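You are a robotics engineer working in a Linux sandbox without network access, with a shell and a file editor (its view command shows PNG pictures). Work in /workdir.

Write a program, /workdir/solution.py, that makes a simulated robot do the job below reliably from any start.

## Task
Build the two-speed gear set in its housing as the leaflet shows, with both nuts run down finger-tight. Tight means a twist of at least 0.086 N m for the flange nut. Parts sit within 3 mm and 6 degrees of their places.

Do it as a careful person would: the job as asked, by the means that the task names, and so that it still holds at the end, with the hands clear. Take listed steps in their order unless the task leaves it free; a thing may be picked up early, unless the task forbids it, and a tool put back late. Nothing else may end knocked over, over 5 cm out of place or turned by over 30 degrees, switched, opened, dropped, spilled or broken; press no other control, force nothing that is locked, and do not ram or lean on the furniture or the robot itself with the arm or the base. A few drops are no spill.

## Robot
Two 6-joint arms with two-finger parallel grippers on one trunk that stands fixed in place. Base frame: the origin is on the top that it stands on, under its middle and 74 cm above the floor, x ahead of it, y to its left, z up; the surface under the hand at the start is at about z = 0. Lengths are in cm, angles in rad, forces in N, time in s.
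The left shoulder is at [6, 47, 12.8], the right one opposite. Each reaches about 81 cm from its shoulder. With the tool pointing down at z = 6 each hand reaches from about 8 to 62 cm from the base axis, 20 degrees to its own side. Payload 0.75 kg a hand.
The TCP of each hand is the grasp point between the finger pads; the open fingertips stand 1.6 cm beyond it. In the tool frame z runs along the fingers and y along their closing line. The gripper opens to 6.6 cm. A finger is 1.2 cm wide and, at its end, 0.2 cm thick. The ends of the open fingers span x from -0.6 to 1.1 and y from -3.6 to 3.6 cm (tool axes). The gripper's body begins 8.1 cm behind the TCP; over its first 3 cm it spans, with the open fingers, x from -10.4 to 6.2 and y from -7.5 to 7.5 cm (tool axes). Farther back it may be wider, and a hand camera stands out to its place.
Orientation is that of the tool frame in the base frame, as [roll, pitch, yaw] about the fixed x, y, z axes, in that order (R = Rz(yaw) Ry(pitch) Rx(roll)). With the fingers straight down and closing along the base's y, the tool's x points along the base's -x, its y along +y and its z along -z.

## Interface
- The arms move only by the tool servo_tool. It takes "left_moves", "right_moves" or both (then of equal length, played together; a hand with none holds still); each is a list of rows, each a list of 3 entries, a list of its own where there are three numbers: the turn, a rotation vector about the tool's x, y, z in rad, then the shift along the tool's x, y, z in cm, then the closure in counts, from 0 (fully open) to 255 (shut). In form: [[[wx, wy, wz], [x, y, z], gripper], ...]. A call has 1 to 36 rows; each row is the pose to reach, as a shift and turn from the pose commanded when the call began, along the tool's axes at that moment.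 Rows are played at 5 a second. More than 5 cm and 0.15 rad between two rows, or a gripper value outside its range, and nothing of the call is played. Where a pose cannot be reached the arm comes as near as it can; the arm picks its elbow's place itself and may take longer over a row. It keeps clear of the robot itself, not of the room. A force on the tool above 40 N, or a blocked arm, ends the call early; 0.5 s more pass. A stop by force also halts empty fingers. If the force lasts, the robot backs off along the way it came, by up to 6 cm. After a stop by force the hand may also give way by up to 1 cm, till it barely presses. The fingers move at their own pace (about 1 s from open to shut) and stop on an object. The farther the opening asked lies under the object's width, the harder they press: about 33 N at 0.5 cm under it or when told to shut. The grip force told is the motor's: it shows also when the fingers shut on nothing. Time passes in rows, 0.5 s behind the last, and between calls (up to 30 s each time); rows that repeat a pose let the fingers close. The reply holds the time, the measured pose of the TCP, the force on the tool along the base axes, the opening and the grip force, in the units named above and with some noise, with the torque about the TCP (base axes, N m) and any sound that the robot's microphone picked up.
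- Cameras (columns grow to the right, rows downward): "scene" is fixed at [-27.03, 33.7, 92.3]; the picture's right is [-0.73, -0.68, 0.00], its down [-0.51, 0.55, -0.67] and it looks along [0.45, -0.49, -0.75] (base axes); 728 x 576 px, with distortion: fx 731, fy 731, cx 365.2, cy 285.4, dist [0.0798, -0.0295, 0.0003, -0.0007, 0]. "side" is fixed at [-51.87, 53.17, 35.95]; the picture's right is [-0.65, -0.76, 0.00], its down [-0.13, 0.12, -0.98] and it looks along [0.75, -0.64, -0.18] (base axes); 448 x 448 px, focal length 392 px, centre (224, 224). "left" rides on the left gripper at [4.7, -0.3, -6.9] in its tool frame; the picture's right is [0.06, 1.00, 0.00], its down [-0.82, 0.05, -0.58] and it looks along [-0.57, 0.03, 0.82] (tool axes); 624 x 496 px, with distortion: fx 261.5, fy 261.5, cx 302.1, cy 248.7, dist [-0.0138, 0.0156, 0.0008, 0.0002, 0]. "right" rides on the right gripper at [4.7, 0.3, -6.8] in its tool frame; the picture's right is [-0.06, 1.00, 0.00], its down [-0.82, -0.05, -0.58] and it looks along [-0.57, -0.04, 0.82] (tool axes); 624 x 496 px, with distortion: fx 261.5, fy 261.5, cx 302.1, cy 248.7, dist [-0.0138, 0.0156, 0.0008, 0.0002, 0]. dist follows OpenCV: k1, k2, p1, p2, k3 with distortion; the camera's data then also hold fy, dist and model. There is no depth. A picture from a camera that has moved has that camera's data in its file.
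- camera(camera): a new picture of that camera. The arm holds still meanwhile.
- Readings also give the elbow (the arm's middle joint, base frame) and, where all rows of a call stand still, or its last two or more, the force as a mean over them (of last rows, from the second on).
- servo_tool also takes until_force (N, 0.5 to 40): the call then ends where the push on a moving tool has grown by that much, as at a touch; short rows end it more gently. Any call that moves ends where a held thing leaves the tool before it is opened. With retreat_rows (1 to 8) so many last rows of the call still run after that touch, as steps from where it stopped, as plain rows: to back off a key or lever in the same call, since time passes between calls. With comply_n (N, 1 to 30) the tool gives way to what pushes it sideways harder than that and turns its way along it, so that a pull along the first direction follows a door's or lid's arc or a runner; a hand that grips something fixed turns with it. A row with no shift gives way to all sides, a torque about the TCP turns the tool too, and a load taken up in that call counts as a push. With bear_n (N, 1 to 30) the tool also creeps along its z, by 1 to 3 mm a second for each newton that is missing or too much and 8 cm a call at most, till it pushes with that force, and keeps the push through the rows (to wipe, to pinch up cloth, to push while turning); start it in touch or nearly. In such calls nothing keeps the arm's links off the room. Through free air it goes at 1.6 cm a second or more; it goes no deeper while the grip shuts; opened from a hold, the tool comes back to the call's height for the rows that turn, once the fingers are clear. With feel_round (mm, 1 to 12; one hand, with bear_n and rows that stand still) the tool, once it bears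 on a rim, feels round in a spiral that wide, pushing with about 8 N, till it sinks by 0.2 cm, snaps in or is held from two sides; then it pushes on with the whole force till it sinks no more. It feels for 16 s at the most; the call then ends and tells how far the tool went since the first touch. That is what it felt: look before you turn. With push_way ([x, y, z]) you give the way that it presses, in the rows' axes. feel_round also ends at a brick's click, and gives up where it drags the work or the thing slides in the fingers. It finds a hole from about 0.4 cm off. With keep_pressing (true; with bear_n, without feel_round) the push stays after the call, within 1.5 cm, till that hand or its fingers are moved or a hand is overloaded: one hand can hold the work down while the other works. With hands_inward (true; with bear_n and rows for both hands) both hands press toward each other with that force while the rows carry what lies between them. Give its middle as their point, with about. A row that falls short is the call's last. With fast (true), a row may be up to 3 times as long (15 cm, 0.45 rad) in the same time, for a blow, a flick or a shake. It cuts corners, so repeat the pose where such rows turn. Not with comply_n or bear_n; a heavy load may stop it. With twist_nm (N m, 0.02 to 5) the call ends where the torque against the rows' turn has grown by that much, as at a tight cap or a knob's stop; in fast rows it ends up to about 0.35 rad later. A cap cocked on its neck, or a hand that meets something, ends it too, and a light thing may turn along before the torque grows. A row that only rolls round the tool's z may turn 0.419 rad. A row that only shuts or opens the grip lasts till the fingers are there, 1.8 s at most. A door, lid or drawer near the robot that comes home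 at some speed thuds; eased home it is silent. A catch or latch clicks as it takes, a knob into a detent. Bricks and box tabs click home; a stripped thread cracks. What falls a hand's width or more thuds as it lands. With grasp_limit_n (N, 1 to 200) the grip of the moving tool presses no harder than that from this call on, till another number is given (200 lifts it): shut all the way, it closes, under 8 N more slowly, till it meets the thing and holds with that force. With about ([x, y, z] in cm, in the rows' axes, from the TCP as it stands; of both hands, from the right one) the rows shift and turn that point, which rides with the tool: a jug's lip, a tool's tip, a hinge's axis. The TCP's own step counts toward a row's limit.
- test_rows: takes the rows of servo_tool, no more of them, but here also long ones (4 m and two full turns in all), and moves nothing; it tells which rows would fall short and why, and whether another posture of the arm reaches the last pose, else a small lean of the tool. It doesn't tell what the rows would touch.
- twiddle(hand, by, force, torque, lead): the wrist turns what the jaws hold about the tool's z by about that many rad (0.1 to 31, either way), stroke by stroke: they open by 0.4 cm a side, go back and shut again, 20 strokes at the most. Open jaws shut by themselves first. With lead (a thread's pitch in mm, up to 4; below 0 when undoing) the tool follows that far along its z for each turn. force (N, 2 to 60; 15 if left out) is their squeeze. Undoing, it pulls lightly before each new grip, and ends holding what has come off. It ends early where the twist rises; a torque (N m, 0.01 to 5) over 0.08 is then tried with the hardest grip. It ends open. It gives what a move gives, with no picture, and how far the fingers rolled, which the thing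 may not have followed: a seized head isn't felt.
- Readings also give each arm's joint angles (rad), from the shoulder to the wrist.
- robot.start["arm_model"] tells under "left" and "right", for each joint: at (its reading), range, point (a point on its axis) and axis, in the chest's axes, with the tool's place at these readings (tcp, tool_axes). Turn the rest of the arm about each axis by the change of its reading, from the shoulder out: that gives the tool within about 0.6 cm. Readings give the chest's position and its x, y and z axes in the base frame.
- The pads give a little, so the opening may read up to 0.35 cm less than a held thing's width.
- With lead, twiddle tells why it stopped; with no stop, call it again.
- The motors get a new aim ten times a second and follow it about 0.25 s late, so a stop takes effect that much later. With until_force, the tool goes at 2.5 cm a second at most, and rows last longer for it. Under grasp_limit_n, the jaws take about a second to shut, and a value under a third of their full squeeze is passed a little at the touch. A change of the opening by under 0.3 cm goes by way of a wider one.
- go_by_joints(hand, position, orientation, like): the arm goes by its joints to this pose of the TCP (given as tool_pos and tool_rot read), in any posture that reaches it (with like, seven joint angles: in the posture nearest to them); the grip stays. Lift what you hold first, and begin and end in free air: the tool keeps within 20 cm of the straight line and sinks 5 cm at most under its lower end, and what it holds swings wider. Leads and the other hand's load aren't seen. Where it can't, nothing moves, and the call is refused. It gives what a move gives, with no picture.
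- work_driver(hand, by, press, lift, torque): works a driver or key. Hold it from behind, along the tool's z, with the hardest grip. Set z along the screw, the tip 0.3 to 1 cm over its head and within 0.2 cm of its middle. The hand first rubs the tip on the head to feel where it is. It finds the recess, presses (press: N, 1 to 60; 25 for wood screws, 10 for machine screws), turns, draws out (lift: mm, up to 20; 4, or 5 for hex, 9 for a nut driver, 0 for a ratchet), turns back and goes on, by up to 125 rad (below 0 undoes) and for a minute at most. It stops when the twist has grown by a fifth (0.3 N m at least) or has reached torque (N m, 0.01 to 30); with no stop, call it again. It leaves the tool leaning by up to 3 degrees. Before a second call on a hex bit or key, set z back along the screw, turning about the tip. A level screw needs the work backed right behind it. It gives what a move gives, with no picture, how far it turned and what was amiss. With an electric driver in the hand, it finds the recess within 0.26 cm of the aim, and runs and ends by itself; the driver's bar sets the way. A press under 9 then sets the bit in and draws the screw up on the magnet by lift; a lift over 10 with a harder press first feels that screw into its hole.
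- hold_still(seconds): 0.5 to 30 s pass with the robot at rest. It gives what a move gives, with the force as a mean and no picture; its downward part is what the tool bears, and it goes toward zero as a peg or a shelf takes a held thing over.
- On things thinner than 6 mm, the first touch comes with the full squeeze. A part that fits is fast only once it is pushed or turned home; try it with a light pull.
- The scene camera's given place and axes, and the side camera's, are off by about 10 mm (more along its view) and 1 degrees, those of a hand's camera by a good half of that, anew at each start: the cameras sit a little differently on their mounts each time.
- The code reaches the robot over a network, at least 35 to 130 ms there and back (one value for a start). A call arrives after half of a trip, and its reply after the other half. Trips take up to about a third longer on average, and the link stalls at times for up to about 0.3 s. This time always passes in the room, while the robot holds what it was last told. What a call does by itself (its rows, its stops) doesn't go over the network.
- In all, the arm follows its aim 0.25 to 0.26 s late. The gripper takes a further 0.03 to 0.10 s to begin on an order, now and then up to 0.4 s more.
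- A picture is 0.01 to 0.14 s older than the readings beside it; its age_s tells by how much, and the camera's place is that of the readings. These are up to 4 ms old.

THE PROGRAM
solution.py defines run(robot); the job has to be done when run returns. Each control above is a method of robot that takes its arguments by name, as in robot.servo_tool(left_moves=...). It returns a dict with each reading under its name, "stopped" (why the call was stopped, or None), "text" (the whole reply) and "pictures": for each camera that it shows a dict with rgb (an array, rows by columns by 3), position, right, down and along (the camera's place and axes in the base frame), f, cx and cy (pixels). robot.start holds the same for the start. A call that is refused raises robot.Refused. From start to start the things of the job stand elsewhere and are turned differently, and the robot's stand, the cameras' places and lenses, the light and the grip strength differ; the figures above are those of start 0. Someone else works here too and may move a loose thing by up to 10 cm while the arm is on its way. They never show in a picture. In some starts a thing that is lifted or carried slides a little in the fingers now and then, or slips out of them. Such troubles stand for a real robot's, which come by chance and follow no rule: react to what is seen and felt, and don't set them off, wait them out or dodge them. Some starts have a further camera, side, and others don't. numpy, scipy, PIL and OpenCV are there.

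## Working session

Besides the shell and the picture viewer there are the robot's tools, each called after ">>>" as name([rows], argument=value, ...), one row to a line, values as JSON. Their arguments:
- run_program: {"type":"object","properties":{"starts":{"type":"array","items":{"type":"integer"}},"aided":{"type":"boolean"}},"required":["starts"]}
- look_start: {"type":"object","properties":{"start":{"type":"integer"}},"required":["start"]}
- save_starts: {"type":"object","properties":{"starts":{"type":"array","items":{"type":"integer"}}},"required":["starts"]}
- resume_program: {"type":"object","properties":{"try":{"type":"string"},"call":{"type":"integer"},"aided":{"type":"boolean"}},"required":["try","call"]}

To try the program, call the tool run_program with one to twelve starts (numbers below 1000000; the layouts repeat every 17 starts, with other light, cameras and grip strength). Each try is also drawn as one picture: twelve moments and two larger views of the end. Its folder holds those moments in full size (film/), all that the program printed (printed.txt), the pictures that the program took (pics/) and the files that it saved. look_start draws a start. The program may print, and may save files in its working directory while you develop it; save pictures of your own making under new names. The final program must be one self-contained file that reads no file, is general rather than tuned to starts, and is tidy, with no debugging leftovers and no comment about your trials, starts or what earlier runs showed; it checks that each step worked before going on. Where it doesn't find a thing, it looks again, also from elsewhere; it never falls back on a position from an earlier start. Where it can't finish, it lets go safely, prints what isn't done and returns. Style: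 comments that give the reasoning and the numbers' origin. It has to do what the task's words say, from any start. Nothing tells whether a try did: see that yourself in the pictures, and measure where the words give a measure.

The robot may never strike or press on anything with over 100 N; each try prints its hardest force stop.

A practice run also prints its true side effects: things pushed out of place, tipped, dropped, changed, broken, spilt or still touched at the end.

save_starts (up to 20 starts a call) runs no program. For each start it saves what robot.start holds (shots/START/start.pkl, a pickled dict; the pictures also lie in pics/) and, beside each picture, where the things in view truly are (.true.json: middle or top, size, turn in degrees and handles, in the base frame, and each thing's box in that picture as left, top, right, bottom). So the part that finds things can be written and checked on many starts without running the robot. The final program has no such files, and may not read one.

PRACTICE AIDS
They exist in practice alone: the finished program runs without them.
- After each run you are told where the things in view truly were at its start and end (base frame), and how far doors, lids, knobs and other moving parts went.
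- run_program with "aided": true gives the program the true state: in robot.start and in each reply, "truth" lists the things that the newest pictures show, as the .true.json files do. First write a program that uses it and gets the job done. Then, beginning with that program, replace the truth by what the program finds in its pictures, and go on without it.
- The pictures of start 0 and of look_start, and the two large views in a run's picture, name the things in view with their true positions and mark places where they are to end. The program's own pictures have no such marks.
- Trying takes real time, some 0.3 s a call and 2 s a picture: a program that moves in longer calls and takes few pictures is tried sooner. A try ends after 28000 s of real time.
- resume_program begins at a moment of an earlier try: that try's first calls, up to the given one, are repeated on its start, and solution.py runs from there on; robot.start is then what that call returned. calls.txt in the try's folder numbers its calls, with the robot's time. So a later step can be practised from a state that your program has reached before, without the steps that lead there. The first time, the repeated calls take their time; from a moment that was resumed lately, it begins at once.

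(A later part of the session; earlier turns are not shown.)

>>> run_program(starts=[150,151,152,153,154,155,156,157,158,159], aided=true)

```text
start 150: the program ran to its end; ended at 2546 s after 798 calls; force stops 0; side effects: none; picture: runs/048_start150/film.png
truly, at the start (base frame, cm): ball bearing middle [41.9, 29.8, 0.5], turned 125.0 degrees; ball bearing middle [47.6, 23.5, 0.5], turned 155.0 degrees; ball bearing middle [6.8, 11.5, 0.5], turned -169.0 degrees; ball bearing middle [23.7, 22.5, 0.5], turned 164.0 degrees; input shaft middle [41.0, 17.5, 5.0], turned -25.0 degrees; output shaft middle [41.0, 12.5, 5.0], turned -12.0 degrees; small drive gear middle [19.6, 4.2, 0.7], turned -109.0 degrees; large driven gear middle [16.2, -29.0, 0.7], turned -53.0 degrees; large drive gear middle [21.1, -4.0, 0.7], turned 47.0 degrees; small driven gear middle [11.2, 20.6, 0.7], turned -121.0 degrees; spacer sleeve middle [44.3, -16.3, 1.0], turned 118.0 degrees; grooved shift collar middle [28.6, -41.2, 1.0], turned -12.0 degrees; shift fork middle [45.5, -25.7, 1.2], turned -27.0 degrees; shift rail middle [41.0, 7.5, 3.8], turned 92.0 degrees; bearing plate middle [57.0, -40.1, 0.5], turned 5.0 degrees; flange nut middle [34.6, 9.6, 0.5], turned -89.0 degrees
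truly, at the end (base frame, cm): ball bearing middle [31.0, -7.9, 9.5], turned 128.0 degrees; ball bearing middle [31.0, -12.1, 9.5], turned 154.0 degrees; ball bearing middle [31.0, -12.0, 2.4], turned -79.0 degrees; ball bearing middle [31.0, -7.9, 2.4], turned -136.0 degrees; input shaft middle [31.0, -7.9, 6.1], turned -74.0 degrees; output shaft middle [31.0, -12.0, 6.1], turned -139.0 degrees; small drive gear middle [31.0, -7.9, 4.2], turned -134.0 degrees; large driven gear middle [31.0, -12.1, 4.2], turned -50.0 degrees; large drive gear middle [31.0, -8.0, 7.6], turned -14.0 degrees; small driven gear middle [31.1, -12.1, 7.6], turned -128.0 degrees; spacer sleeve middle [31.0, -7.9, 5.9], turned -140.0 degrees; grooved shift collar middle [31.0, -12.0, 5.9], turned 49.0 degrees; shift fork middle [29.2, -13.8, 6.7], turned -135.0 degrees; shift rail middle [27.6, -15.5, 6.8], turned 73.0 degrees; bearing plate middle [29.9, -10.0, 9.0], turned -90.0 degrees; flange nut middle [31.0, -2.2, 10.0], turned -16.0 degrees
Stopped: the left arm was stopped on its way. Not fitted: flange nut.
calls 798 sim 2545.8 real 4550 cpu 1430

start 151: the program ran to its end; ended at 1063 s after 549 calls; force stops 0; side effects: none; picture: runs/048_start151/film.png
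truly, at the start (base frame, cm): ball bearing middle [26.3, 17.7, 0.5], turned -66.0 degrees; ball bearing middle [25.7, 41.5, 0.5], turned 41.0 degrees; ball bearing middle [49.3, 14.7, 0.5], turned -120.0 degrees; ball bearing middle [21.4, 31.6, 0.5], turned -40.0 degrees; input shaft middle [41.0, 27.5, 5.0], turned -25.0 degrees; output shaft middle [41.0, 22.5, 5.0], turned -12.0 degrees; small drive gear middle [28.7, 31.0, 0.7], turned 87.0 degrees; large driven gear middle [12.4, -18.8, 0.7], turned 32.0 degrees; large drive gear middle [21.6, -20.2, 0.7], turned 57.0 degrees; small driven gear middle [6.3, 14.3, 0.7], turned 126.0 degrees; spacer sleeve middle [15.1, -5.5, 1.0], turned -38.0 degrees; grooved shift collar middle [47.9, -4.2, 1.0], turned -163.0 degrees; shift fork middle [24.0, -30.2, 1.2], turned -77.0 degrees; shift rail middle [41.0, 17.5, 3.8], turned 92.0 degrees; bearing plate middle [41.8, -19.4, 0.5], turned 10.0 degrees; flange nut middle [50.4, 21.8, 0.5], turned 91.0 degrees
truly, at the end (base frame, cm): ball bearing middle [31.0, -2.1, 2.4], turned -71.0 degrees; ball bearing middle [31.0, -2.1, 9.5], turned 96.0 degrees; ball bearing middle [31.0, 2.1, 9.5], turned -15.0 degrees; ball bearing middle [31.0, 2.1, 2.4], turned 82.0 degrees; input shaft middle [31.0, 2.1, 6.1], turned -32.0 degrees; output shaft middle [31.0, -2.0, 6.1], turned -73.0 degrees; small drive gear middle [31.0, 2.1, 4.2], turned 29.0 degrees; large driven gear middle [31.0, -2.0, 4.2], turned 99.0 degrees; large drive gear middle [31.0, 2.1, 7.6], turned 91.0 degrees; small driven gear middle [31.0, -2.0, 7.6], turned 133.0 degrees; spacer sleeve middle [31.0, 2.1, 5.9], turned -69.0 degrees; grooved shift collar middle [31.0, -2.0, 5.9], turned -132.0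 degrees; shift fork middle [29.2, -3.8, 6.7], turned -134.0 degrees; shift rail middle [27.6, -5.5, 6.8], turned 96.0 degrees; bearing plate middle [29.9, 0.0, 9.0], turned -90.0 degrees; flange nut middle [31.0, -7.8, 10.0], turned -139.0 degrees
calls 549 sim 1063.4 real 2253 cpu 274

start 152: the program ran to its end; ended at 1173 s after 587 calls; force stops 0; side effects: none; picture: runs/048_start152/film.png
truly, at the start (base frame, cm): ball bearing middle [29.1, 33.0, 0.5], turned 121.0 degrees; ball bearing middle [19.5, 0.5, 0.5], turned -11.0 degrees; ball bearing middle [18.3, 31.8, 0.5], turned -62.0 degrees; ball bearing middle [7.9, 7.7, 0.5], turned -69.0 degrees; input shaft middle [41.0, 27.5, 5.0], turned -25.0 degrees; output shaft middle [41.0, 22.5, 5.0], turned -12.0 degrees; small drive gear middle [23.2, 21.8, 0.7], turned 67.0 degrees; large driven gear middle [35.1, -41.1, 0.7], turned 54.0 degrees; large drive gear middle [19.6, -28.9, 0.7], turned -109.0 degrees; small driven gear middle [48.2, 9.1, 0.7], turned -90.0 degrees; spacer sleeve middle [44.3, 3.6, 1.0], turned -30.0 degrees; grooved shift collar middle [57.3, -27.5, 1.0], turned 107.0 degrees; shift fork middle [28.8, -27.7, 1.2], turned 21.0 degrees; shift rail middle [41.0, 17.5, 3.8], turned 92.0 degrees; bearing plate middle [44.6, -18.6, 0.5], turned -73.0 degrees; flange nut middle [20.3, 12.7, 0.5], turned 12.0 degrees
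truly, at the end (base frame, cm): ball bearing middle [31.0, -2.0, 2.4], turned 92.0 degrees; ball bearing middle [31.0, 2.1, 2.4], turned 81.0 degrees; ball bearing middle [31.0, 2.1, 9.5], turned -107.0 degrees; ball bearing middle [31.0, -2.1, 9.5], turned -53.0 degrees; input shaft middle [31.0, 2.1, 6.1], turned -27.0 degrees; output shaft middle [31.0, -2.0, 6.1], turned -65.0 degrees; small drive gear middle [31.0, 2.1, 4.2], turned -25.0 degrees; large driven gear middle [31.0, -2.0, 4.2], turned 115.0 degrees; large drive gear middle [31.0, 2.1, 7.6], turned -89.0 degrees; small driven gear middle [31.0, -2.1, 7.6], turned 11.0 degrees; spacer sleeve middle [31.1, 2.1, 5.9], turned -106.0 degrees; grooved shift collar middle [31.0, -2.0, 5.9], turned -116.0 degrees; shift fork middle [29.3, -3.8, 6.7], turned -134.0 degrees; shift rail middle [27.6, -5.5, 6.8], turned 102.0 degrees; bearing plate middle [29.9, 0.0, 9.0], turned -90.0 degrees; flange nut middle [31.0, 7.8, 10.0], turned 48.0 degrees
calls 587 sim 1173.2 real 2598 cpu 359

start 153: the program ran to its end; ended at 1379 s after 633 calls; force stops 0; side effects: none; picture: runs/048_start153/film.png
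truly, at the start (base frame, cm): ball bearing middle [33.7, 12.5, 0.5], turned 6.0 degrees; ball bearing middle [39.9, -5.4, 0.5], turned 167.0 degrees; ball bearing middle [46.2, -4.6, 0.5], turned -174.0 degrees; ball bearing middle [14.3, -2.3, 0.5], turned 70.0 degrees; input shaft middle [41.0, 17.5, 5.0], turned -25.0 degrees; output shaft middle [41.0, 12.5, 5.0], turned -12.0 degrees; small drive gear middle [46.6, 27.0, 0.7], turned -127.0 degrees; large driven gear middle [16.5, -15.4, 0.7], turned -79.0 degrees; large drive gear middle [19.9, -40.3, 0.7], turned 95.0 degrees; small driven gear middle [46.3, 7.4, 0.7], turned -62.0 degrees; spacer sleeve middle [33.0, -42.8, 1.0], turned 106.0 degrees; grooved shift collar middle [46.2, -16.5, 1.0], turned -137.0 degrees; shift fork middle [6.8, -18.4, 1.2], turned -87.0 degrees; shift rail middle [41.0, 7.5, 3.8], turned 92.0 degrees; bearing plate middle [42.7, -39.6, 0.5], turned -90.0 degrees; flange nut middle [21.3, -27.6, 0.5], turned 98.0 degrees
truly, at the end (base frame, cm): ball bearing middle [31.0, -12.1, 9.5], turned 6.0 degrees; ball bearing middle [31.0, -12.1, 2.4], turned -134.0 degrees; ball bearing middle [31.0, -7.9, 9.5], turned -174.0 degrees; ball bearing middle [31.0, -7.9, 2.4], turned 86.0 degrees; input shaft middle [31.0, -7.9, 6.1], turned 2.0 degrees; output shaft middle [31.0, -12.0, 6.1], turned -42.0 degrees; small drive gear middle [31.0, -7.9, 4.2], turned 63.0 degrees; large driven gear middle [31.0, -12.0, 4.2], turned -81.0 degrees; large drive gear middle [31.0, -7.9, 7.6], turned -178.0 degrees; small driven gear middle [31.0, -12.0, 7.6], turned 28.0 degrees; spacer sleeve middle [31.0, -7.8, 5.9], turned -176.0 degrees; grooved shift collar middle [31.0, -12.0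, 5.9], turned -123.0 degrees; shift fork middle [29.2, -13.8, 6.7], turned -135.0 degrees; shift rail middle [27.6, -15.5, 6.8], turned 134.0 degrees; bearing plate middle [29.9, -10.0, 9.0], turned -90.0 degrees; flange nut middle [31.0, -17.8, 10.0], turned 92.0 degrees
calls 633 sim 1379.0 real 2970 cpu 542

start 154: the program ran to its end; ended at 995 s after 539 calls; force stops 0; side effects: none; picture: runs/048_start154/film.png
truly, at the start (base frame, cm): ball bearing middle [26.2, 33.5, 0.5], turned -130.0 degrees; ball bearing middle [35.1, 45.0, 0.5], turned 134.0 degrees; ball bearing middle [41.6, 28.2, 0.5], turned -51.0 degrees; ball bearing middle [6.3, 31.0, 0.5], turned 90.0 degrees; input shaft middle [36.0, 32.5, 5.0], turned -25.0 degrees; output shaft middle [36.0, 27.5, 5.0], turned -12.0 degrees; small drive gear middle [17.1, 27.2, 0.7], turned -16.0 degrees; large driven gear middle [15.7, -10.1, 0.7], turned -92.0 degrees; large drive gear middle [20.5, -29.0, 0.7], turned 56.0 degrees; small driven gear middle [35.7, 12.4, 0.7], turned -69.0 degrees; spacer sleeve middle [30.3, -23.6, 1.0], turned 48.0 degrees; grooved shift collar middle [36.9, -27.2, 1.0], turned -109.0 degrees; shift fork middle [44.0, -35.0, 1.2], turned 81.0 degrees; shift rail middle [36.0, 22.5, 3.8], turned 92.0 degrees; bearing plate middle [36.3, -6.8, 0.5], turned -103.0 degrees; flange nut middle [42.6, 15.9, 0.5], turned -120.0 degrees
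truly, at the end (base frame, cm): ball bearing middle [26.0, 2.9, 2.4], turned 170.0 degrees; ball bearing middle [26.0, 7.1, 2.4], turned -151.0 degrees; ball bearing middle [26.0, 7.0, 9.5], turned -142.0 degrees; ball bearing middle [26.0, 2.9, 9.5], turned 119.0 degrees; input shaft middle [26.0, 7.0, 6.1], turned -30.0 degrees; output shaft middle [26.0, 2.9, 6.1], turned -71.0 degrees; small drive gear middle [26.0, 7.0, 4.2], turned -29.0 degrees; large driven gear middle [26.0, 2.9, 4.2], turned -80.0 degrees; large drive gear middle [26.0, 7.1, 7.6], turned 90.0 degrees; small driven gear middle [26.0, 2.9, 7.6], turned -135.0 degrees; spacer sleeve middle [26.0, 7.1, 5.9], turned 104.0 degrees; grooved shift collar middle [26.0, 2.9, 5.9], turned -45.0 degrees; shift fork middle [24.2, 1.2, 6.7], turned -134.0 degrees; shift rail middle [22.6, -0.5, 6.8], turned 93.0 degrees; bearing plate middle [24.9, 5.0, 9.0], turned -90.0 degrees; flange nut middle [26.0, -2.8, 10.0], turned 155.0 degrees
calls 539 sim 994.8 real 1864 cpu 207

start 155: the program ran to its end; ended at 3870 s after 737 calls; force stops 0; side effects: none; picture: runs/048_start155/film.png
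truly, at the start (base frame, cm): ball bearing middle [26.3, 11.6, 0.5], turned -144.0 degrees; ball bearing middle [10.0, 9.4, 0.5], turned -179.0 degrees; ball bearing middle [18.8, 17.1, 0.5], turned -72.0 degrees; ball bearing middle [8.6, 18.0, 0.5], turned 25.0 degrees; input shaft middle [36.0, 17.5, 5.0], turned -25.0 degrees; output shaft middle [36.0, 12.5, 5.0], turned -12.0 degrees; small drive gear middle [41.8, 0.1, 0.7], turned -90.0 degrees; large driven gear middle [29.7, -37.8, 0.7], turned -175.0 degrees; large drive gear middle [13.0, -16.2, 0.7], turned 32.0 degrees; small driven gear middle [25.6, 25.8, 0.7], turned 34.0 degrees; spacer sleeve middle [37.7, -13.2, 1.0], turned 169.0 degrees; grooved shift collar middle [7.5, -30.9, 1.0], turned 95.0 degrees; shift fork middle [28.2, -45.1, 1.2], turned -4.0 degrees; shift rail middle [36.0, 7.5, 3.8], turned 92.0 degrees; bearing plate middle [40.3, -31.4, 0.5], turned -88.0 degrees; flange nut middle [15.3, 3.0, 0.5], turned -70.0 degrees
truly, at the end (base frame, cm): ball bearing middle [26.0, -12.0, 2.4], turned -174.0 degrees; ball bearing middle [26.0, -12.0, 9.5], turned -135.0 degrees; ball bearing middle [26.0, -7.9, 2.4], turned 49.0 degrees; ball bearing middle [26.0, -7.9, 9.5], turned 44.0 degrees; input shaft middle [26.0, -7.9, 6.1], turned -14.0 degrees; output shaft middle [26.0, -12.0, 6.1], turned -43.0 degrees; small drive gear middle [26.0, -7.9, 4.2], turned -74.0 degrees; large driven gear middle [26.0, -12.0, 4.2], turned 170.0 degrees; large drive gear middle [26.0, -7.9, 7.6], turned -13.0 degrees; small driven gear middle [26.0, -12.0, 7.6], turned 172.0 degrees; spacer sleeve middle [26.0, -7.9, 5.9], turned -130.0 degrees; grooved shift collar middle [26.0, -12.0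, 5.9], turned 125.0 degrees; shift fork middle [24.2, -13.8, 6.7], turned -135.0 degrees; shift rail middle [22.6, -15.5, 6.8], turned 77.0 degrees; bearing plate middle [24.9, -10.0, 9.0], turned -90.0 degrees; flange nut middle [26.0, -2.2, 10.0], turned 106.0 degrees
calls 737 sim 3870.1 real 7491 cpu 3507

start 156: the program ran to its end; ended at 1406 s after 618 calls; force stops 0; side effects: none; picture: runs/048_start156/film.png
truly, at the start (base frame, cm): ball bearing middle [30.1, 36.6, 0.5], turned -79.0 degrees; ball bearing middle [28.6, 25.6, 0.5], turned 47.0 degrees; ball bearing middle [40.5, 41.9, 0.5], turned 123.0 degrees; ball bearing middle [5.0, 27.2, 0.5], turned 72.0 degrees; input shaft middle [36.0, 32.5, 5.0], turned -25.0 degrees; output shaft middle [36.0, 27.5, 5.0], turned -12.0 degrees; small drive gear middle [43.8, 17.0, 0.7], turned 161.0 degrees; large driven gear middle [11.7, -7.4, 0.7], turned -37.0 degrees; large drive gear middle [25.9, -18.1, 0.7], turned -180.0 degrees; small driven gear middle [14.9, 16.9, 0.7], turned -127.0 degrees; spacer sleeve middle [38.1, -15.0, 1.0], turned 44.0 degrees; grooved shift collar middle [33.0, -13.9, 1.0], turned -1.0 degrees; shift fork middle [17.6, -26.4, 1.2], turned -4.0 degrees; shift rail middle [36.0, 22.5, 3.8], turned 92.0 degrees; bearing plate middle [49.3, -27.0, 0.5], turned 5.0 degrees; flange nut middle [15.0, 11.0, 0.5], turned -53.0 degrees
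truly, at the end (base frame, cm): ball bearing middle [26.0, 2.9, 2.4], turned 10.0 degrees; ball bearing middle [26.0, 7.0, 9.5], turned -13.0 degrees; ball bearing middle [26.0, 7.1, 2.4], turned 168.0 degrees; ball bearing middle [26.0, 2.9, 9.5], turned 29.0 degrees; input shaft middle [26.0, 7.1, 6.1], turned -31.0 degrees; output shaft middle [26.0, 2.9, 6.1], turned -78.0 degrees; small drive gear middle [26.0, 7.1, 4.2], turned 149.0 degrees; large driven gear middle [26.0, 2.9, 4.2], turned -20.0 degrees; large drive gear middle [26.0, 7.1, 7.6], turned 89.0 degrees; small driven gear middle [26.0, 2.9, 7.6], turned -72.0 degrees; spacer sleeve middle [26.0, 7.1, 5.9], turned 149.0 degrees; grooved shift collar middle [26.0, 3.0, 5.9], turned 0.0 degrees; shift fork middle [24.2, 1.2, 6.7], turned -134.0 degrees; shift rail middle [22.6, -0.5, 6.8], turned 102.0 degrees; bearing plate middle [24.9, 4.9, 9.0], turned -90.0 degrees; flange nut middle [26.0, 12.8, 10.0], turned 162.0 degrees
calls 618 sim 1405.7 real 3130 cpu 599

start 157: the program ran to its end; ended at 1319 s after 605 calls; force stops 0; side effects: none; picture: runs/048_start157/film.png
truly, at the start (base frame, cm): ball bearing middle [15.5, 31.8, 0.5], turned 53.0 degrees; ball bearing middle [25.3, 24.0, 0.5], turned 163.0 degrees; ball bearing middle [25.6, 35.7, 0.5], turned -33.0 degrees; ball bearing middle [46.0, 14.6, 0.5], turned 14.0 degrees; input shaft middle [41.0, 32.5, 5.0], turned -25.0 degrees; output shaft middle [41.0, 27.5, 5.0], turned -12.0 degrees; small drive gear middle [42.2, -5.9, 0.7], turned 115.0 degrees; large driven gear middle [20.6, -16.4, 0.7], turned 7.0 degrees; large drive gear middle [42.9, -35.1, 0.7], turned 30.0 degrees; small driven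 gear middle [13.2, 23.9, 0.7], turned -49.0 degrees; spacer sleeve middle [33.8, -34.8, 1.0], turned -54.0 degrees; grooved shift collar middle [23.6, -8.9, 1.0], turned -156.0 degrees; shift fork middle [49.8, -3.4, 1.2], turned -69.0 degrees; shift rail middle [41.0, 22.5, 3.8], turned 92.0 degrees; bearing plate middle [41.1, -19.8, 0.5], turned 72.0 degrees; flange nut middle [40.9, 15.3, 0.5], turned 118.0 degrees
truly, at the end (base frame, cm): ball bearing middle [31.0, 2.9, 9.5], turned 67.0 degrees; ball bearing middle [31.0, 2.9, 2.4], turned 158.0 degrees; ball bearing middle [31.0, 7.1, 2.4], turned 88.0 degrees; ball bearing middle [31.0, 7.1, 9.5], turned -17.0 degrees; input shaft middle [31.0, 7.0, 6.1], turned -30.0 degrees; output shaft middle [31.0, 2.9, 6.1], turned -81.0 degrees; small drive gear middle [31.0, 7.1, 4.2], turned 91.0 degrees; large driven gear middle [31.0, 2.9, 4.2], turned 20.0 degrees; large drive gear middle [31.0, 7.0, 7.6], turned 150.0 degrees; small driven gear middle [31.0, 2.9, 7.6], turned -47.0 degrees; spacer sleeve middle [31.0, 7.1, 5.9], turned 52.0 degrees; grooved shift collar middle [31.0, 2.9, 5.9], turned -141.0 degrees; shift fork middle [29.2, 1.2, 6.7], turned -135.0 degrees; shift rail middle [27.6, -0.5, 6.8], turned 92.0 degrees; bearing plate middle [29.9, 5.0, 9.0], turned -90.0 degrees; flange nut middle [31.0, 12.8, 10.0], turned -137.0 degrees
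calls 605 sim 1319.1 real 2546 cpu 412

start 158: the program ran to its end; ended at 1010 s after 547 calls; force stops 0; side effects: none; picture: runs/048_start158/film.png
truly, at the start (base frame, cm): ball bearing middle [17.1, 8.7, 0.5], turned -171.0 degrees; ball bearing middle [13.1, 26.2, 0.5], turned 141.0 degrees; ball bearing middle [14.1, 16.4, 0.5], turned 95.0 degrees; ball bearing middle [42.3, 7.3, 0.5], turned -108.0 degrees; input shaft middle [41.0, 27.5, 5.0], turned -25.0 degrees; output shaft middle [41.0, 22.5, 5.0], turned -12.0 degrees; small drive gear middle [35.0, 33.7, 0.7], turned 50.0 degrees; large driven gear middle [12.8, -6.6, 0.7], turned 169.0 degrees; large drive gear middle [31.2, -18.7, 0.7], turned -22.0 degrees; small driven gear middle [44.4, -2.9, 0.7], turned -111.0 degrees; spacer sleeve middle [39.0, -0.8, 1.0], turned -157.0 degrees; grooved shift collar middle [29.4, -29.0, 1.0], turned 88.0 degrees; shift fork middle [20.5, -35.1, 1.2], turned 36.0 degrees; shift rail middle [41.0, 17.5, 3.8], turned 92.0 degrees; bearing plate middle [54.6, -24.9, 0.5], turned 121.0 degrees; flange nut middle [44.8, -10.1, 0.5], turned -4.0 degrees
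truly, at the end (base frame, cm): ball bearing middle [31.0, 2.0, 9.5], turned -141.0 degrees; ball bearing middle [31.0, 2.1, 2.4], turned -66.0 degrees; ball bearing middle [31.0, -2.1, 2.4], turned 66.0 degrees; ball bearing middle [31.0, -2.1, 9.5], turned -154.0 degrees; input shaft middle [31.0, 2.0, 6.1], turned 79.0 degrees; output shaft middle [31.0, -2.1, 6.1], turned -57.0 degrees; small drive gear middle [31.0, 2.0, 4.2], turned -41.0 degrees; large driven gear middle [31.0, -2.1, 4.2], turned -73.0 degrees; large drive gear middle [31.0, 2.0, 7.6], turned 19.0 degrees; small driven gear middle [31.0, -2.1, 7.6], turned -89.0 degrees; spacer sleeve middle [31.0, 2.1, 5.9], turned -23.0 degrees; grooved shift collar middle [31.0, -2.1, 5.9], turned 134.0 degrees; shift fork middle [29.2, -3.8, 6.7], turned -135.0 degrees; shift rail middle [27.6, -5.5, 6.8], turned 105.0 degrees; bearing plate middle [29.9, -0.1, 9.0], turned -90.0 degrees; flange nut middle [31.0, -7.8, 10.0], turned 96.0 degrees
calls 547 sim 1010.1 real 2039 cpu 282

start 159: the program ran to its end; ended at 1555 s after 627 calls; force stops 0; side effects: none; picture: runs/048_start159/film.png
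truly, at the start (base frame, cm): ball bearing middle [31.1, 15.7, 0.5], turned 142.0 degrees; ball bearing middle [22.0, -2.1, 0.5], turned 37.0 degrees; ball bearing middle [12.2, 18.7, 0.5], turned 13.0 degrees; ball bearing middle [46.6, 21.4, 0.5], turned 136.0 degrees; input shaft middle [41.0, 17.5, 5.0], turned -25.0 degrees; output shaft middle [41.0, 12.5, 5.0], turned -12.0 degrees; small drive gear middle [18.0, 26.1, 0.7], turned 154.0 degrees; large driven gear middle [28.2, -28.4, 0.7], turned 163.0 degrees; large drive gear middle [21.1, -16.0, 0.7], turned 119.0 degrees; small driven gear middle [26.9, 7.3, 0.7], turned -54.0 degrees; spacer sleeve middle [42.5, -12.5, 1.0], turned -127.0 degrees; grooved shift collar middle [48.7, -17.3, 1.0], turned -81.0 degrees; shift fork middle [12.3, -26.6, 1.2], turned -59.0 degrees; shift rail middle [41.0, 7.5, 3.8], turned 92.0 degrees; bearing plate middle [30.3, -44.3, 0.5], turned -98.0 degrees; flange nut middle [13.0, 10.3, 0.5], turned -125.0 degrees
truly, at the end (base frame, cm): ball bearing middle [31.0, -12.1, 2.4], turned 97.0 degrees; ball bearing middle [31.0, -7.9, 2.4], turned -53.0 degrees; ball bearing middle [31.0, -8.0, 9.5], turned 95.0 degrees; ball bearing middle [31.0, -12.1, 9.5], turned 178.0 degrees; input shaft middle [31.0, -7.9, 6.1], turned -29.0 degrees; output shaft middle [31.0, -12.1, 6.1], turned -25.0 degrees; small drive gear middle [31.0, -7.9, 4.2], turned -87.0 degrees; large driven gear middle [31.1, -12.1, 4.2], turned -160.0 degrees; large drive gear middle [31.0, -7.9, 7.6], turned 31.0 degrees; small driven gear middle [31.0, -12.1, 7.6], turned -45.0 degrees; spacer sleeve middle [31.0, -8.0, 5.9], turned -53.0 degrees; grooved shift collar middle [31.0, -12.1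, 5.9], turned -66.0 degrees; shift fork middle [29.2, -13.8, 6.7], turned -136.0 degrees; shift rail middle [27.6, -15.5, 6.8], turned 62.0 degrees; bearing plate middle [29.9, -10.0, 9.0], turned -90.0 degrees; flange nut middle [31.0, -17.8, 10.0], turned 34.0 degrees
calls 627 sim 1555.2 real 3456 cpu 754
```

```bash
cd /workdir; ./sm 048 | grep -v "^#\([0-9]\|1[0-6]\)@[^!<]*$" | grep . | sed 's/ H\.[0-9]*\(([^)]*)\)\?//g; s/ z[0-9]*\.[0-9.]*//g' | cut -c1-700
```

```text
== 048_start150
#0@45,115s ball_bearing/L c1.5 p0.15 h90 e.76 e.89. <52 SLIP> !!52 the left arm was stopped on its way; ball_bearing/L c1.5 p0.15 h90 e.74 e.85. b2.21 S.92(0.7,0.1,-0.1|-2,7)
#1@74,160s ball_bearing/L c2.3 p0.30 h-60 e.80 e.96.. <81 DROP ball bearing 0.138> <82 >> servo_tool ['heard: thud']> !!82 the ball bearing is not in the fingers; y0.20 y0.33 C0.16 y0.27 C0.14 y0.08 y0.00 y0.00 ball_bearing/L c2.7 p0.45 h75 e.83 e.83. b2.09 S.79(0.5,-0.1,-0.5|51,22)
#2@121,297s input_shaft/L c1.3 p0.30 h-75 e.85 input_shaft/L c1.3 p0.30 h-75 e.80 e.81.. <132 SLIP> !!132 the left arm was stopped on its way; input_shaft/L c1.3 p0.30 h-75 e.25 <135 GONE > y0.36 C0.61 <139 RELAY 12.623 1.611 4.685 left [34. 32.] 1.63 1.571> e.76 e.82.. input_shaft/L c4.7 p0.92 h-0 e.82 input_shaft/L c4.7 p0.92 h-0 e.81 e.70. S.87(-0.3,-0.9,0.3|-3,5)
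#3@170,493s output_shaft/L c2.4 p0.45 h-75 e.84 e.70. <177 SLIP> !!177 the left arm was stopped on its way; output_shaft/L c2.3 p0.45 h-75 e.10 <180 GONE > y0.16 y0.31 C0.32 y0.29 C0.29 y0.39 C0.20 y0.25 C0.14 y0.18 y0.16 y0.06 y0.25 C0.06 y0.18 y0.18 <217 RELAY 10.488 3.334 4.863 left [34. 28.] 1.63 1.571> e.51 e.55. b3.20 output_shaft/L c4.9 p0.92 h-15 e.44 e.39.. S.85(-0.6,-0.4,0.6|7,-3)
#6@296,961s spacer_sleeve/R c0.7 p0.00 h75 e.81 e.77. <302 DROP spacer sleeve 0.304> !!303 the spacer sleeve is not in the fingers; y0.72 C0.00 y0.31 C0.23 y0.69 C0.37 y0.03 y0.60 C0.48 spacer_sleeve/R c2.6 p0.30 h105 e.74 e.68. b4.94 S.70(-0.1,0.3,0.2|-3,-9)
#9@381,1180s shift_rail/R c2.0 p0.45 h45 e.81 e.71. <387 DROP shift rail 0.237> <388 >> servo_tool ['heard: thud']> !!388 the shift rail is not in the fingers; S.78(-0.9,-0.8,-0.0|12,-6) y0.49 C0.55 <394 RELAY 6.738 3.518 4.455 left [26. 20.] 1.571 1.571> e.62 e.75. shift_rail/L c4.4 p0.92 h-30 e.71 e.59. s0.73 S.80(0.1,-0.7,0.3|7,-13)
#11@449,1374s <449 RELAY 3.163 0.383 0.624 left [18. -8.] 0.0 0.0> e.81 e.80.. b0.06 small_driven_gear/R c0.6 p0.00 h82 e.86 e.87. b6.93 S.78(-0.3,0.2,0.9|-10,-20)
#12@481,1429s bearing_plate/R c0.6 p0.00 h-90 e.92 e.78.... <492 DROP bearing plate 0.508> !!493 the bearing plate is not in the fingers; y0.22 y0.15 bearing_plate/R c1.6 p0.00 h-90 e.93 e.76. S.73(-0.2,-0.5,0.6|3,3)
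#16@644,1763s <644 RELAY 102.587 1.268 0.716 left [14.  8.] 0.0 0.3> e.83 e.97.. b-0.01 flange_nut/R c0.7 p0.00 h60 e.82 e.96.... <667 DROP flange nut 0.632> <668 >> servo_tool ['heard: thud']> !!668 the flange nut is not in the fingers; y0.39 C0.06 y0.48 C0.21 y0.41 C0.04 y0.24 y0.18 y0.23 y0.28 C0.25 y0.00 y0.41 C0.09 y0.29 C0.21 y0.14 y0.26 C0.17 y0.28 C0.14 y0.00 y0.22 y0.29 C0.27 y0.00 y0.30 C0.20 y0.00 y0.00 y0.15 y0.11 y0.23 y0.33 C0.05 y0.38 C0.06 y0.16 y0.27 C0.26 y0.01 !!760 the flange nut is nowhere to be seen; y0.11 y0.28 C0.18 y0.32 C0.31 y0.10 y0.31 C0.21 y0.21 y0.18 y0.26 C0.38 <788 RELAY 111.614 5.091 79.703 left [18. 16.] 1.78 1.571> e.56 <792 >> servo_tool ["left hand out o
== 048_start151
#12@300,498s bearing_plate/R c0.6 p0.00 h90 e.84 e.72. <308 DROP bearing plate 0.511> !!309 the bearing plate is not in the fingers; y0.60 C0.69 bearing_plate/R c2.5 p0.00 h-90 e.74 bearing_plate/R c2.3 p0.15 h-90 e.74 e.60.. S.79(0.0,0.3,0.6|7,4)
#15@376,683s flange_nut/L c1.0 p0.00 h-60 e.83 e.97.. <383 DROP flange nut 0.761> !!384 the flange nut is not in the fingers; y0.49 C0.17 y0.37 C0.37 y0.68 C0.63 flange_nut/L c1.1 p0.00 h-60 e.87 e.85. b10.41 t1.4/0.20 S.92(0.0,0.7,-0.7|13,-16)
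#16@467,913s <467 RELAY 102.567 0.601 0.721 left [14.  0.] 0.0 0.0> e.91 e.92.. b0.12 flange_nut/R c0.7 p0.00 h60 e.83 e.91. s0.70 t5.4/0.00 t1.5/0.24 S.85(0.0,-0.1,-0.1|-1,-6)
#17@547,1059s
== 048_start152
#12@310,532s bearing_plate/R c0.4 p0.00 h90 e.90 e.72. <317 DROP bearing plate 0.666> !!318 the bearing plate is not in the fingers; y0.45 C0.35 y0.47 C0.43 y0.17 <330 TURN > e.82 e.77. b4.65 e.69 e.68 e.79. b0.18 bearing_plate/R c0.6 p0.00 h-90 e.94 e.70. b8.54 S.74(-0.2,0.1,0.3|1,0)
#15@415,865s flange_nut/L c0.7 p0.00 h-60 e.92 e.93. <421 DROP flange nut 0.506> <422 >> servo_tool ['heard: thud']> !!422 the flange nut is not in the fingers; flange_nut/L c1.1 p0.00 h-60 e.84 e.85. b10.44 t1.4/0.29 S.92(-0.1,-0.1,0.2|-2,7)
#16@494,1004s <494 RELAY 102.591 0.388 0.722 left [14.  0.] 0.0 0.0> e.90 e.85... b0.10 flange_nut/R c0.7 p0.00 h60 e.93 e.89.. <514 DROP flange nut 0.477> <515 >> servo_tool ['heard: thud']> !!515 the flange nut is not in the fingers; flange_nut/R c1.0 p0.00 h60 e.91 e.93. b10.52 s0.73 s0.74 t1.4/0.27 S.95(-0.1,-0.2,-0.5|-17,-2)
#17@585,1169s
== 048_start153
#2@105,221s input_shaft/L c1.3 p0.30 h-75 e.83 input_shaft/L c1.3 p0.30 h-75 e.77 e.85.. !!115 the input shaft is not in the fingers; input_shaft/L c1.4 p0.30 h-75 e.77 e.75. b2.13 S.72(-0.2,0.1,0.9|-1,0)
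#9@251,431s shift_rail/R c2.2 p0.45 h45 e.75 e.74. <257 DROP shift rail 0.373> !!258 the shift rail is not in the fingers; S.83(-1.1,-0.6,0.2|-5,-7) y0.60 C0.60 shift_rail/R c5.6 p0.92 h15 e.76 e.72.... S.57(0.2,-0.3,0.1|17,-24) S.82(-0.1,-0.1,-0.4|16,-2)
#10@293,545s large_drive_gear/R c0.9 p0.15 h81 e.89 e.85. <299 DROP large drive gear 0.267> <300 >> servo_tool ['heard: thud']> !!300 the large drive gear is not in the fingers; y0.12 y0.00 y0.11 y0.06 y0.34 C0.12 y0.00 y0.00 large_drive_gear/R c0.9 p0.15 h121 e.88 e.87.. b6.89 S.84(0.3,-0.6,0.5|-5,6)
#11@340,682s <340 RELAY 3.273 0.688 0.479 left [14.  4.] 0.0 0.0> e.87 e.79. b0.28 small_driven_gear/R c0.5 p0.00 h88 e.90 e.87. b6.91 S.88(-0.1,-0.3,0.7|-11,-1)
#12@372,738s bearing_plate/R c0.3 p0.00 h90 e.92 e.79... <380 DROP bearing plate 0.583> !!381 the bearing plate is not in the fingers; y0.65 C0.57 bearing_plate/R c1.8 p0.00 h-90 e.90 e.80. <393 SLIP> !!393 the bearing plate is not in the fingers; y0.70 C0.59 bearing_plate/R c2.3 p0.00 h90 e.91 e.71. S.77(1.1,-0.6,0.8|-12,-7)
#15@455,991s flange_nut/R c0.8 p0.00 h60 e.72 e.84.. <462 DROP flange nut 0.794> <463 >> servo_tool ['heard: thud']> !!464 the flange nut is not in the fingers; flange_nut/R c0.9 p0.00 h60 e.86 e.90. b10.43 t1.5/0.37 S.92(-0.0,0.5,0.8|5,4)
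#16@535,1126s flange_nut/R c0.9 p0.00 h60 e.75 e.88. <541 DROP flange nut 0.682> <542 >> servo_tool ['heard: thud']> !!542 the flange nut is not in the fingers; y0.52 C0.03 y0.21 y0.42 C0.06 y0.23 y0.34 C0.19 flange_nut/R c0.7 p0.00 h60 e.80 e.94.. b10.48 t1.5/0.27 S.88(-0.3,-0.1,-0.6|-0,17)
#17@631,1375s
== 048_start154
#6@161,283s spacer_sleeve/R c1.2 p0.15 h90 e.89 e.92. <168 SLIP> !!168 the right arm was stopped on its way; y0.76 C0.78 spacer_sleeve/R c1.1 p0.15 h90 e.87 e.91. b6.76 W6.18 b4.88 S.89(0.6,0.2,1.9|14,8)
#7@196,352s shift_collar/R c0.5 p0.00 h75 e.77 e.83.. <204 SLIP> !!204 the right arm was stopped on its way; shift_collar/R c0.4 p0.00 h75 e.76 e.73.. b9.98 W9.04 S.75(0.3,0.2,1.1|-10,-7)
#12@306,523s bearing_plate/R c1.0 p0.15 h90 e.92 e.67. <313 DROP bearing plate 0.865> !!314 the bearing plate is not in the fingers; y0.33 C0.31 bearing_plate/L c0.7 p0.00 h-90 e.67 e.53.... b9.34 W9.27 b9.26 W8.70 S.79(-0.0,0.1,-0.4|5,-4)
#16@458,848s flange_nut/L c1.0 p0.00 h-60 e.78 e.94. <464 DROP flange nut 0.834> <465 >> servo_tool ['heard: thud']> !!466 the flange nut is not in the fingers; flange_nut/L c1.1 p0.00 h-60 e.77 e.83. b10.42 t1.4/0.22 S.90(-0.1,0.3,-0.2|6,-4)
#17@537,990s
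== 048_start155
#12@305,493s bearing_plate/R c0.4 p0.00 h90 e.91 bearing_plate/R c0.3 p0.00 h90 e.90 e.11 !!313 the bearing plate is not between the fingers; bearing_plate/R c0.8 p0.00 h-90 e- <316 GONE > <318 RELAY 3.31 3.281 0.293 right [ 30. -32.] 0.0 0.3> e.89 e.60. b0.03 bearing_plate/R c0.3 p0.00 h90 e.90 e.70. <334 DROP bearing plate 0.883> !!335 the bearing plate is not in the fingers; y0.21 y0.16 y0.18 y0.16 y0.18 y0.24 y0.00 y0.19 y0.00 y0.22 y0.15 y0.00 y0.00 y0.00 y0.00 y0.08 y0.00 y0.12 y0.22 y0.15 y0.25 C0.09 y0.20 y0.00 y0.00 y0.00 y0.20 y0.04 y0.17 !!401 the bearing plate is nowhere to be seen; y0.13 y0.00 y0.00 y0.15 y0.08 y0.00 y0.16 y0.15 y0.09 y0.28 C0.03 y0.15 y0.19 y0.16 y0.11 y0.00 y0
#17@735,3866s
== 048_start156
#0@41,111s ball_bearing/L c0.5 p0.00 h75 e.93 e.18 !!45 the ball bearing is not between the fingers; ball_bearing/L c0.6 p0.00 h75 e.88 ball_bearing/L c0.6 p0.00 h75 e.92 e.89. S.95(0.5,0.3,0.0|-2,0)
#1@66,150s ball_bearing/L c0.5 p0.00 h-105 e.87 e.90. <72 DROP ball bearing 0.249> <73 >> servo_tool ['heard: thud']> !!73 the ball bearing is not in the fingers; y0.12 y0.24 y0.06 y0.35 C0.09 y0.05 y0.00 ball_bearing/L c0.9 p0.00 h60 e.89 e.89. S.95(0.3,-0.1,-0.1|-1,-9)
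#10@275,529s large_drive_gear/R c0.7 p0.15 h90 e.86 e.82. <282 DROP large drive gear 0.485> <283 >> servo_tool ['heard: thud']> !!283 the large drive gear is not in the fingers; y0.13 y0.11 y0.72 C0.78 large_drive_gear/R c1.0 p0.15 h-70 e.90 e.89. S.88(0.1,-0.1,0.1|17,11)
#12@330,647s bearing_plate/R c0.9 p0.00 h-90 e.96 e.80. <337 DROP bearing plate 0.831> !!338 the bearing plate is not in the fingers; y0.38 C0.31 bearing_plate/R c1.0 p0.15 h90 e.62 e.51.... <356 SLIP> !!356 the bearing plate is not in the fingers; y0.44 C0.33 bearing_plate/L c1.6 p0.00 h-90 e.64 e.47.... <376 SLIP> !!376 the bearing plate is not in the fingers; y0.68 C0.45 <383 RELAY 6.385 6.02 0.753 right [ 38. -20.] 0.0 0.0> e.66 e.53. bearing_plate/R c0.8 p0.15 h90 e.91 e.71.. <402 SLIP> !!402 the right arm was stopped on its way; y0.47 C0.47 <407 RELAY 103.432 3.17 0.699 right [ 30. -20.] 0.0 0.3> e.87 e.71.. b-0.09 bearing_plate/R c0.9 p0.15 h90 e.93 e.67. S.72(1.0,-0.2,1.0|11,-12)
#17@616,1401s
== 048_start157
#12@296,506s bearing_plate/R c1.2 p0.15 h-90 e.93 e.81. <303 DROP bearing plate 0.865> !!304 the bearing plate is not in the fingers; y0.62 C0.60 <309 TURN > e.85 e.54.. b3.82 e.72 e.73 e.75. b0.08 bearing_plate/L c0.8 p0.00 h90 e.83 e.72. S.76(0.3,0.3,0.8|-11,-6)
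#15@390,735s flange_nut/L c1.0 p0.00 h-60 e.77 e.91.. <397 DROP flange nut 0.369> <398 >> servo_tool ['heard: thud']> !!398 the flange nut is not in the fingers; flange_nut/L c1.2 p0.00 h-60 e.80 e.88. b10.47 t1.4/0.27 S.87(0.1,0.1,0.4|13,-8)
#16@467,874s flange_nut/R c1.0 p0.00 h60 e.77 flange_nut/R c1.0 p0.00 h60 e.91 e.93. <476 DROP flange nut 0.407> <477 >> servo_tool ['heard: thud']> !!477 the flange nut is not in the fingers; y0.35 C0.24 y0.47 C0.29 y0.30 C0.14 y0.26 C0.24 y0.19 y0.00 y0.26 C0.25 y0.25 C0.20 y0.00 y0.00 y0.19 y0.00 y0.00 <519 RELAY 109.857 5.714 1.157 right [ 22. -12.] 0.25 1.05> e.85 e.76. b0.36 flange_nut/R c1.1 p0.00 h60 e.85 flange_nut/R c0.9 p0.00 h60 e.79 e.85. b10.51 s0.73 t1.4/0.33 S.85(0.2,0.1,0.3|-16,0)
#17@603,1315s
== 048_start158
#2@82,164s input_shaft/L c0.3 p0.00 h-75 e.84 input_shaft/L c0.3 p0.00 h-75 e.85 e.83. <90 DROP input shaft 0.62> !!91 the input shaft is not in the fingers; y0.56 C0.56 input_shaft/L c5.8 p1.05 h15 e.85 e.81.. s0.68 S.70(-0.1,-0.3,0.2|-7,6)
#12@300,526s bearing_plate/R c0.3 p0.00 h90 e.92 e.73. <306 DROP bearing plate 0.76> !!307 the bearing plate is not in the fingers; y0.46 C0.49 <312 TURN > e.81 e.75.... b4.54 e.76 e.78 e.78. b0.34 bearing_plate/L c0.5 p0.00 h-90 e.93 e.80. b10.39 W9.35 S.75(0.0,0.1,0.7|8,7)
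#17@545,1006s
== 048_start159
#12@301,508s bearing_plate/R c0.4 p0.00 h90 e.92 e.76. <307 DROP bearing plate 0.718> !!308 the bearing plate is not in the fingers; y0.38 C0.39 y0.27 C0.26 y0.16 y0.13 y0.20 y0.16 <326 RELAY 4.106 3.008 0.529 right [ 14. -28.] 0.0 0.15> e.80 e.72.. b11.06 b-0.05 bearing_plate/R c1.0 p0.00 h-90 e.95 e.77. S.79(-0.9,0.3,0.2|3,1)
#15@396,900s flange_nut/R c0.7 p0.00 h60 e.87 e.91. <403 DROP flange nut 0.459> <404 >> servo_tool ['heard: thud']> !!405 the flange nut is not in the fingers; y0.33 C0.20 y0.32 C0.24 y0.42 C0.31 y0.24 y0.38 C0.31 y0.54 C0.10 y0.21 y0.02 y0.00 y0.29 C0.22 y0.00 y0.21 <446 RELAY 111.348 0.96 79.679 right [ 14. -32.] 1.78 1.571> e.68 e.74. <457 RELAY 109.381 4.311 1.115 right [ 18. -24.] 0.25 1.05> e.74 e.86. b0.18 flange_nut/R c1.1 p0.00 h60 e.83 e.91. b10.50 t1.4/0.28 S.81(-0.2,0.4,0.3|-15,6)
#16@535,1343s flange_nut/R c1.2 p0.00 h60 e.87 e.97.. <542 DROP flange nut 0.812> !!543 the flange nut is not in the fingers; y0.46 C0.08 y0.36 C0.31 y0.58 C0.46 flange_nut/R c1.0 p0.00 h60 e.75 e.91. b10.57 t1.4/0.25 S.87(-0.0,-0.0,-0.2|-17,-5)
#17@625,1551s
```

```bash
cd /workdir && ls && wc -l src/*.py && cat build.py && python build.py final && wc -l solution.py && awk 'length>100{print FILENAME": "FNR}' solution.py | head
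```

```text
build.py
dev
lg
mont.py
pics
runs
shots
sm
solution.py
src
src_025
src_026
src_029
src_031
src_032
src_034
src_036
src_037
src_039
start0
t.py
t2.py
v
x.py
   117 src/a_geom.py
   142 src/b_shape.py
   284 src/c_parts.py
   252 src/d_view.py
   318 src/e_arm.py
   524 src/f_bench.py
   721 src/g_job.py
  2358 total
import sys,glob,re
src=''.join(open(f).read() for f in sorted(glob.glob('/workdir/src/*.py')))
if 'final' in sys.argv:
    src=''.join(l for l in src.splitlines(True) if not re.match(r'\s*(dbg|save)\(',l))
    src=src.rstrip()+'\n'
else:
    src+='\n'+open('/workdir/dev/hook.py').read()+''.join(open(f).read() for f in sys.argv[1:])
compile(src,'solution.py','exec'); open('/workdir/solution.py','w').write(src)
2333 solution.py
```

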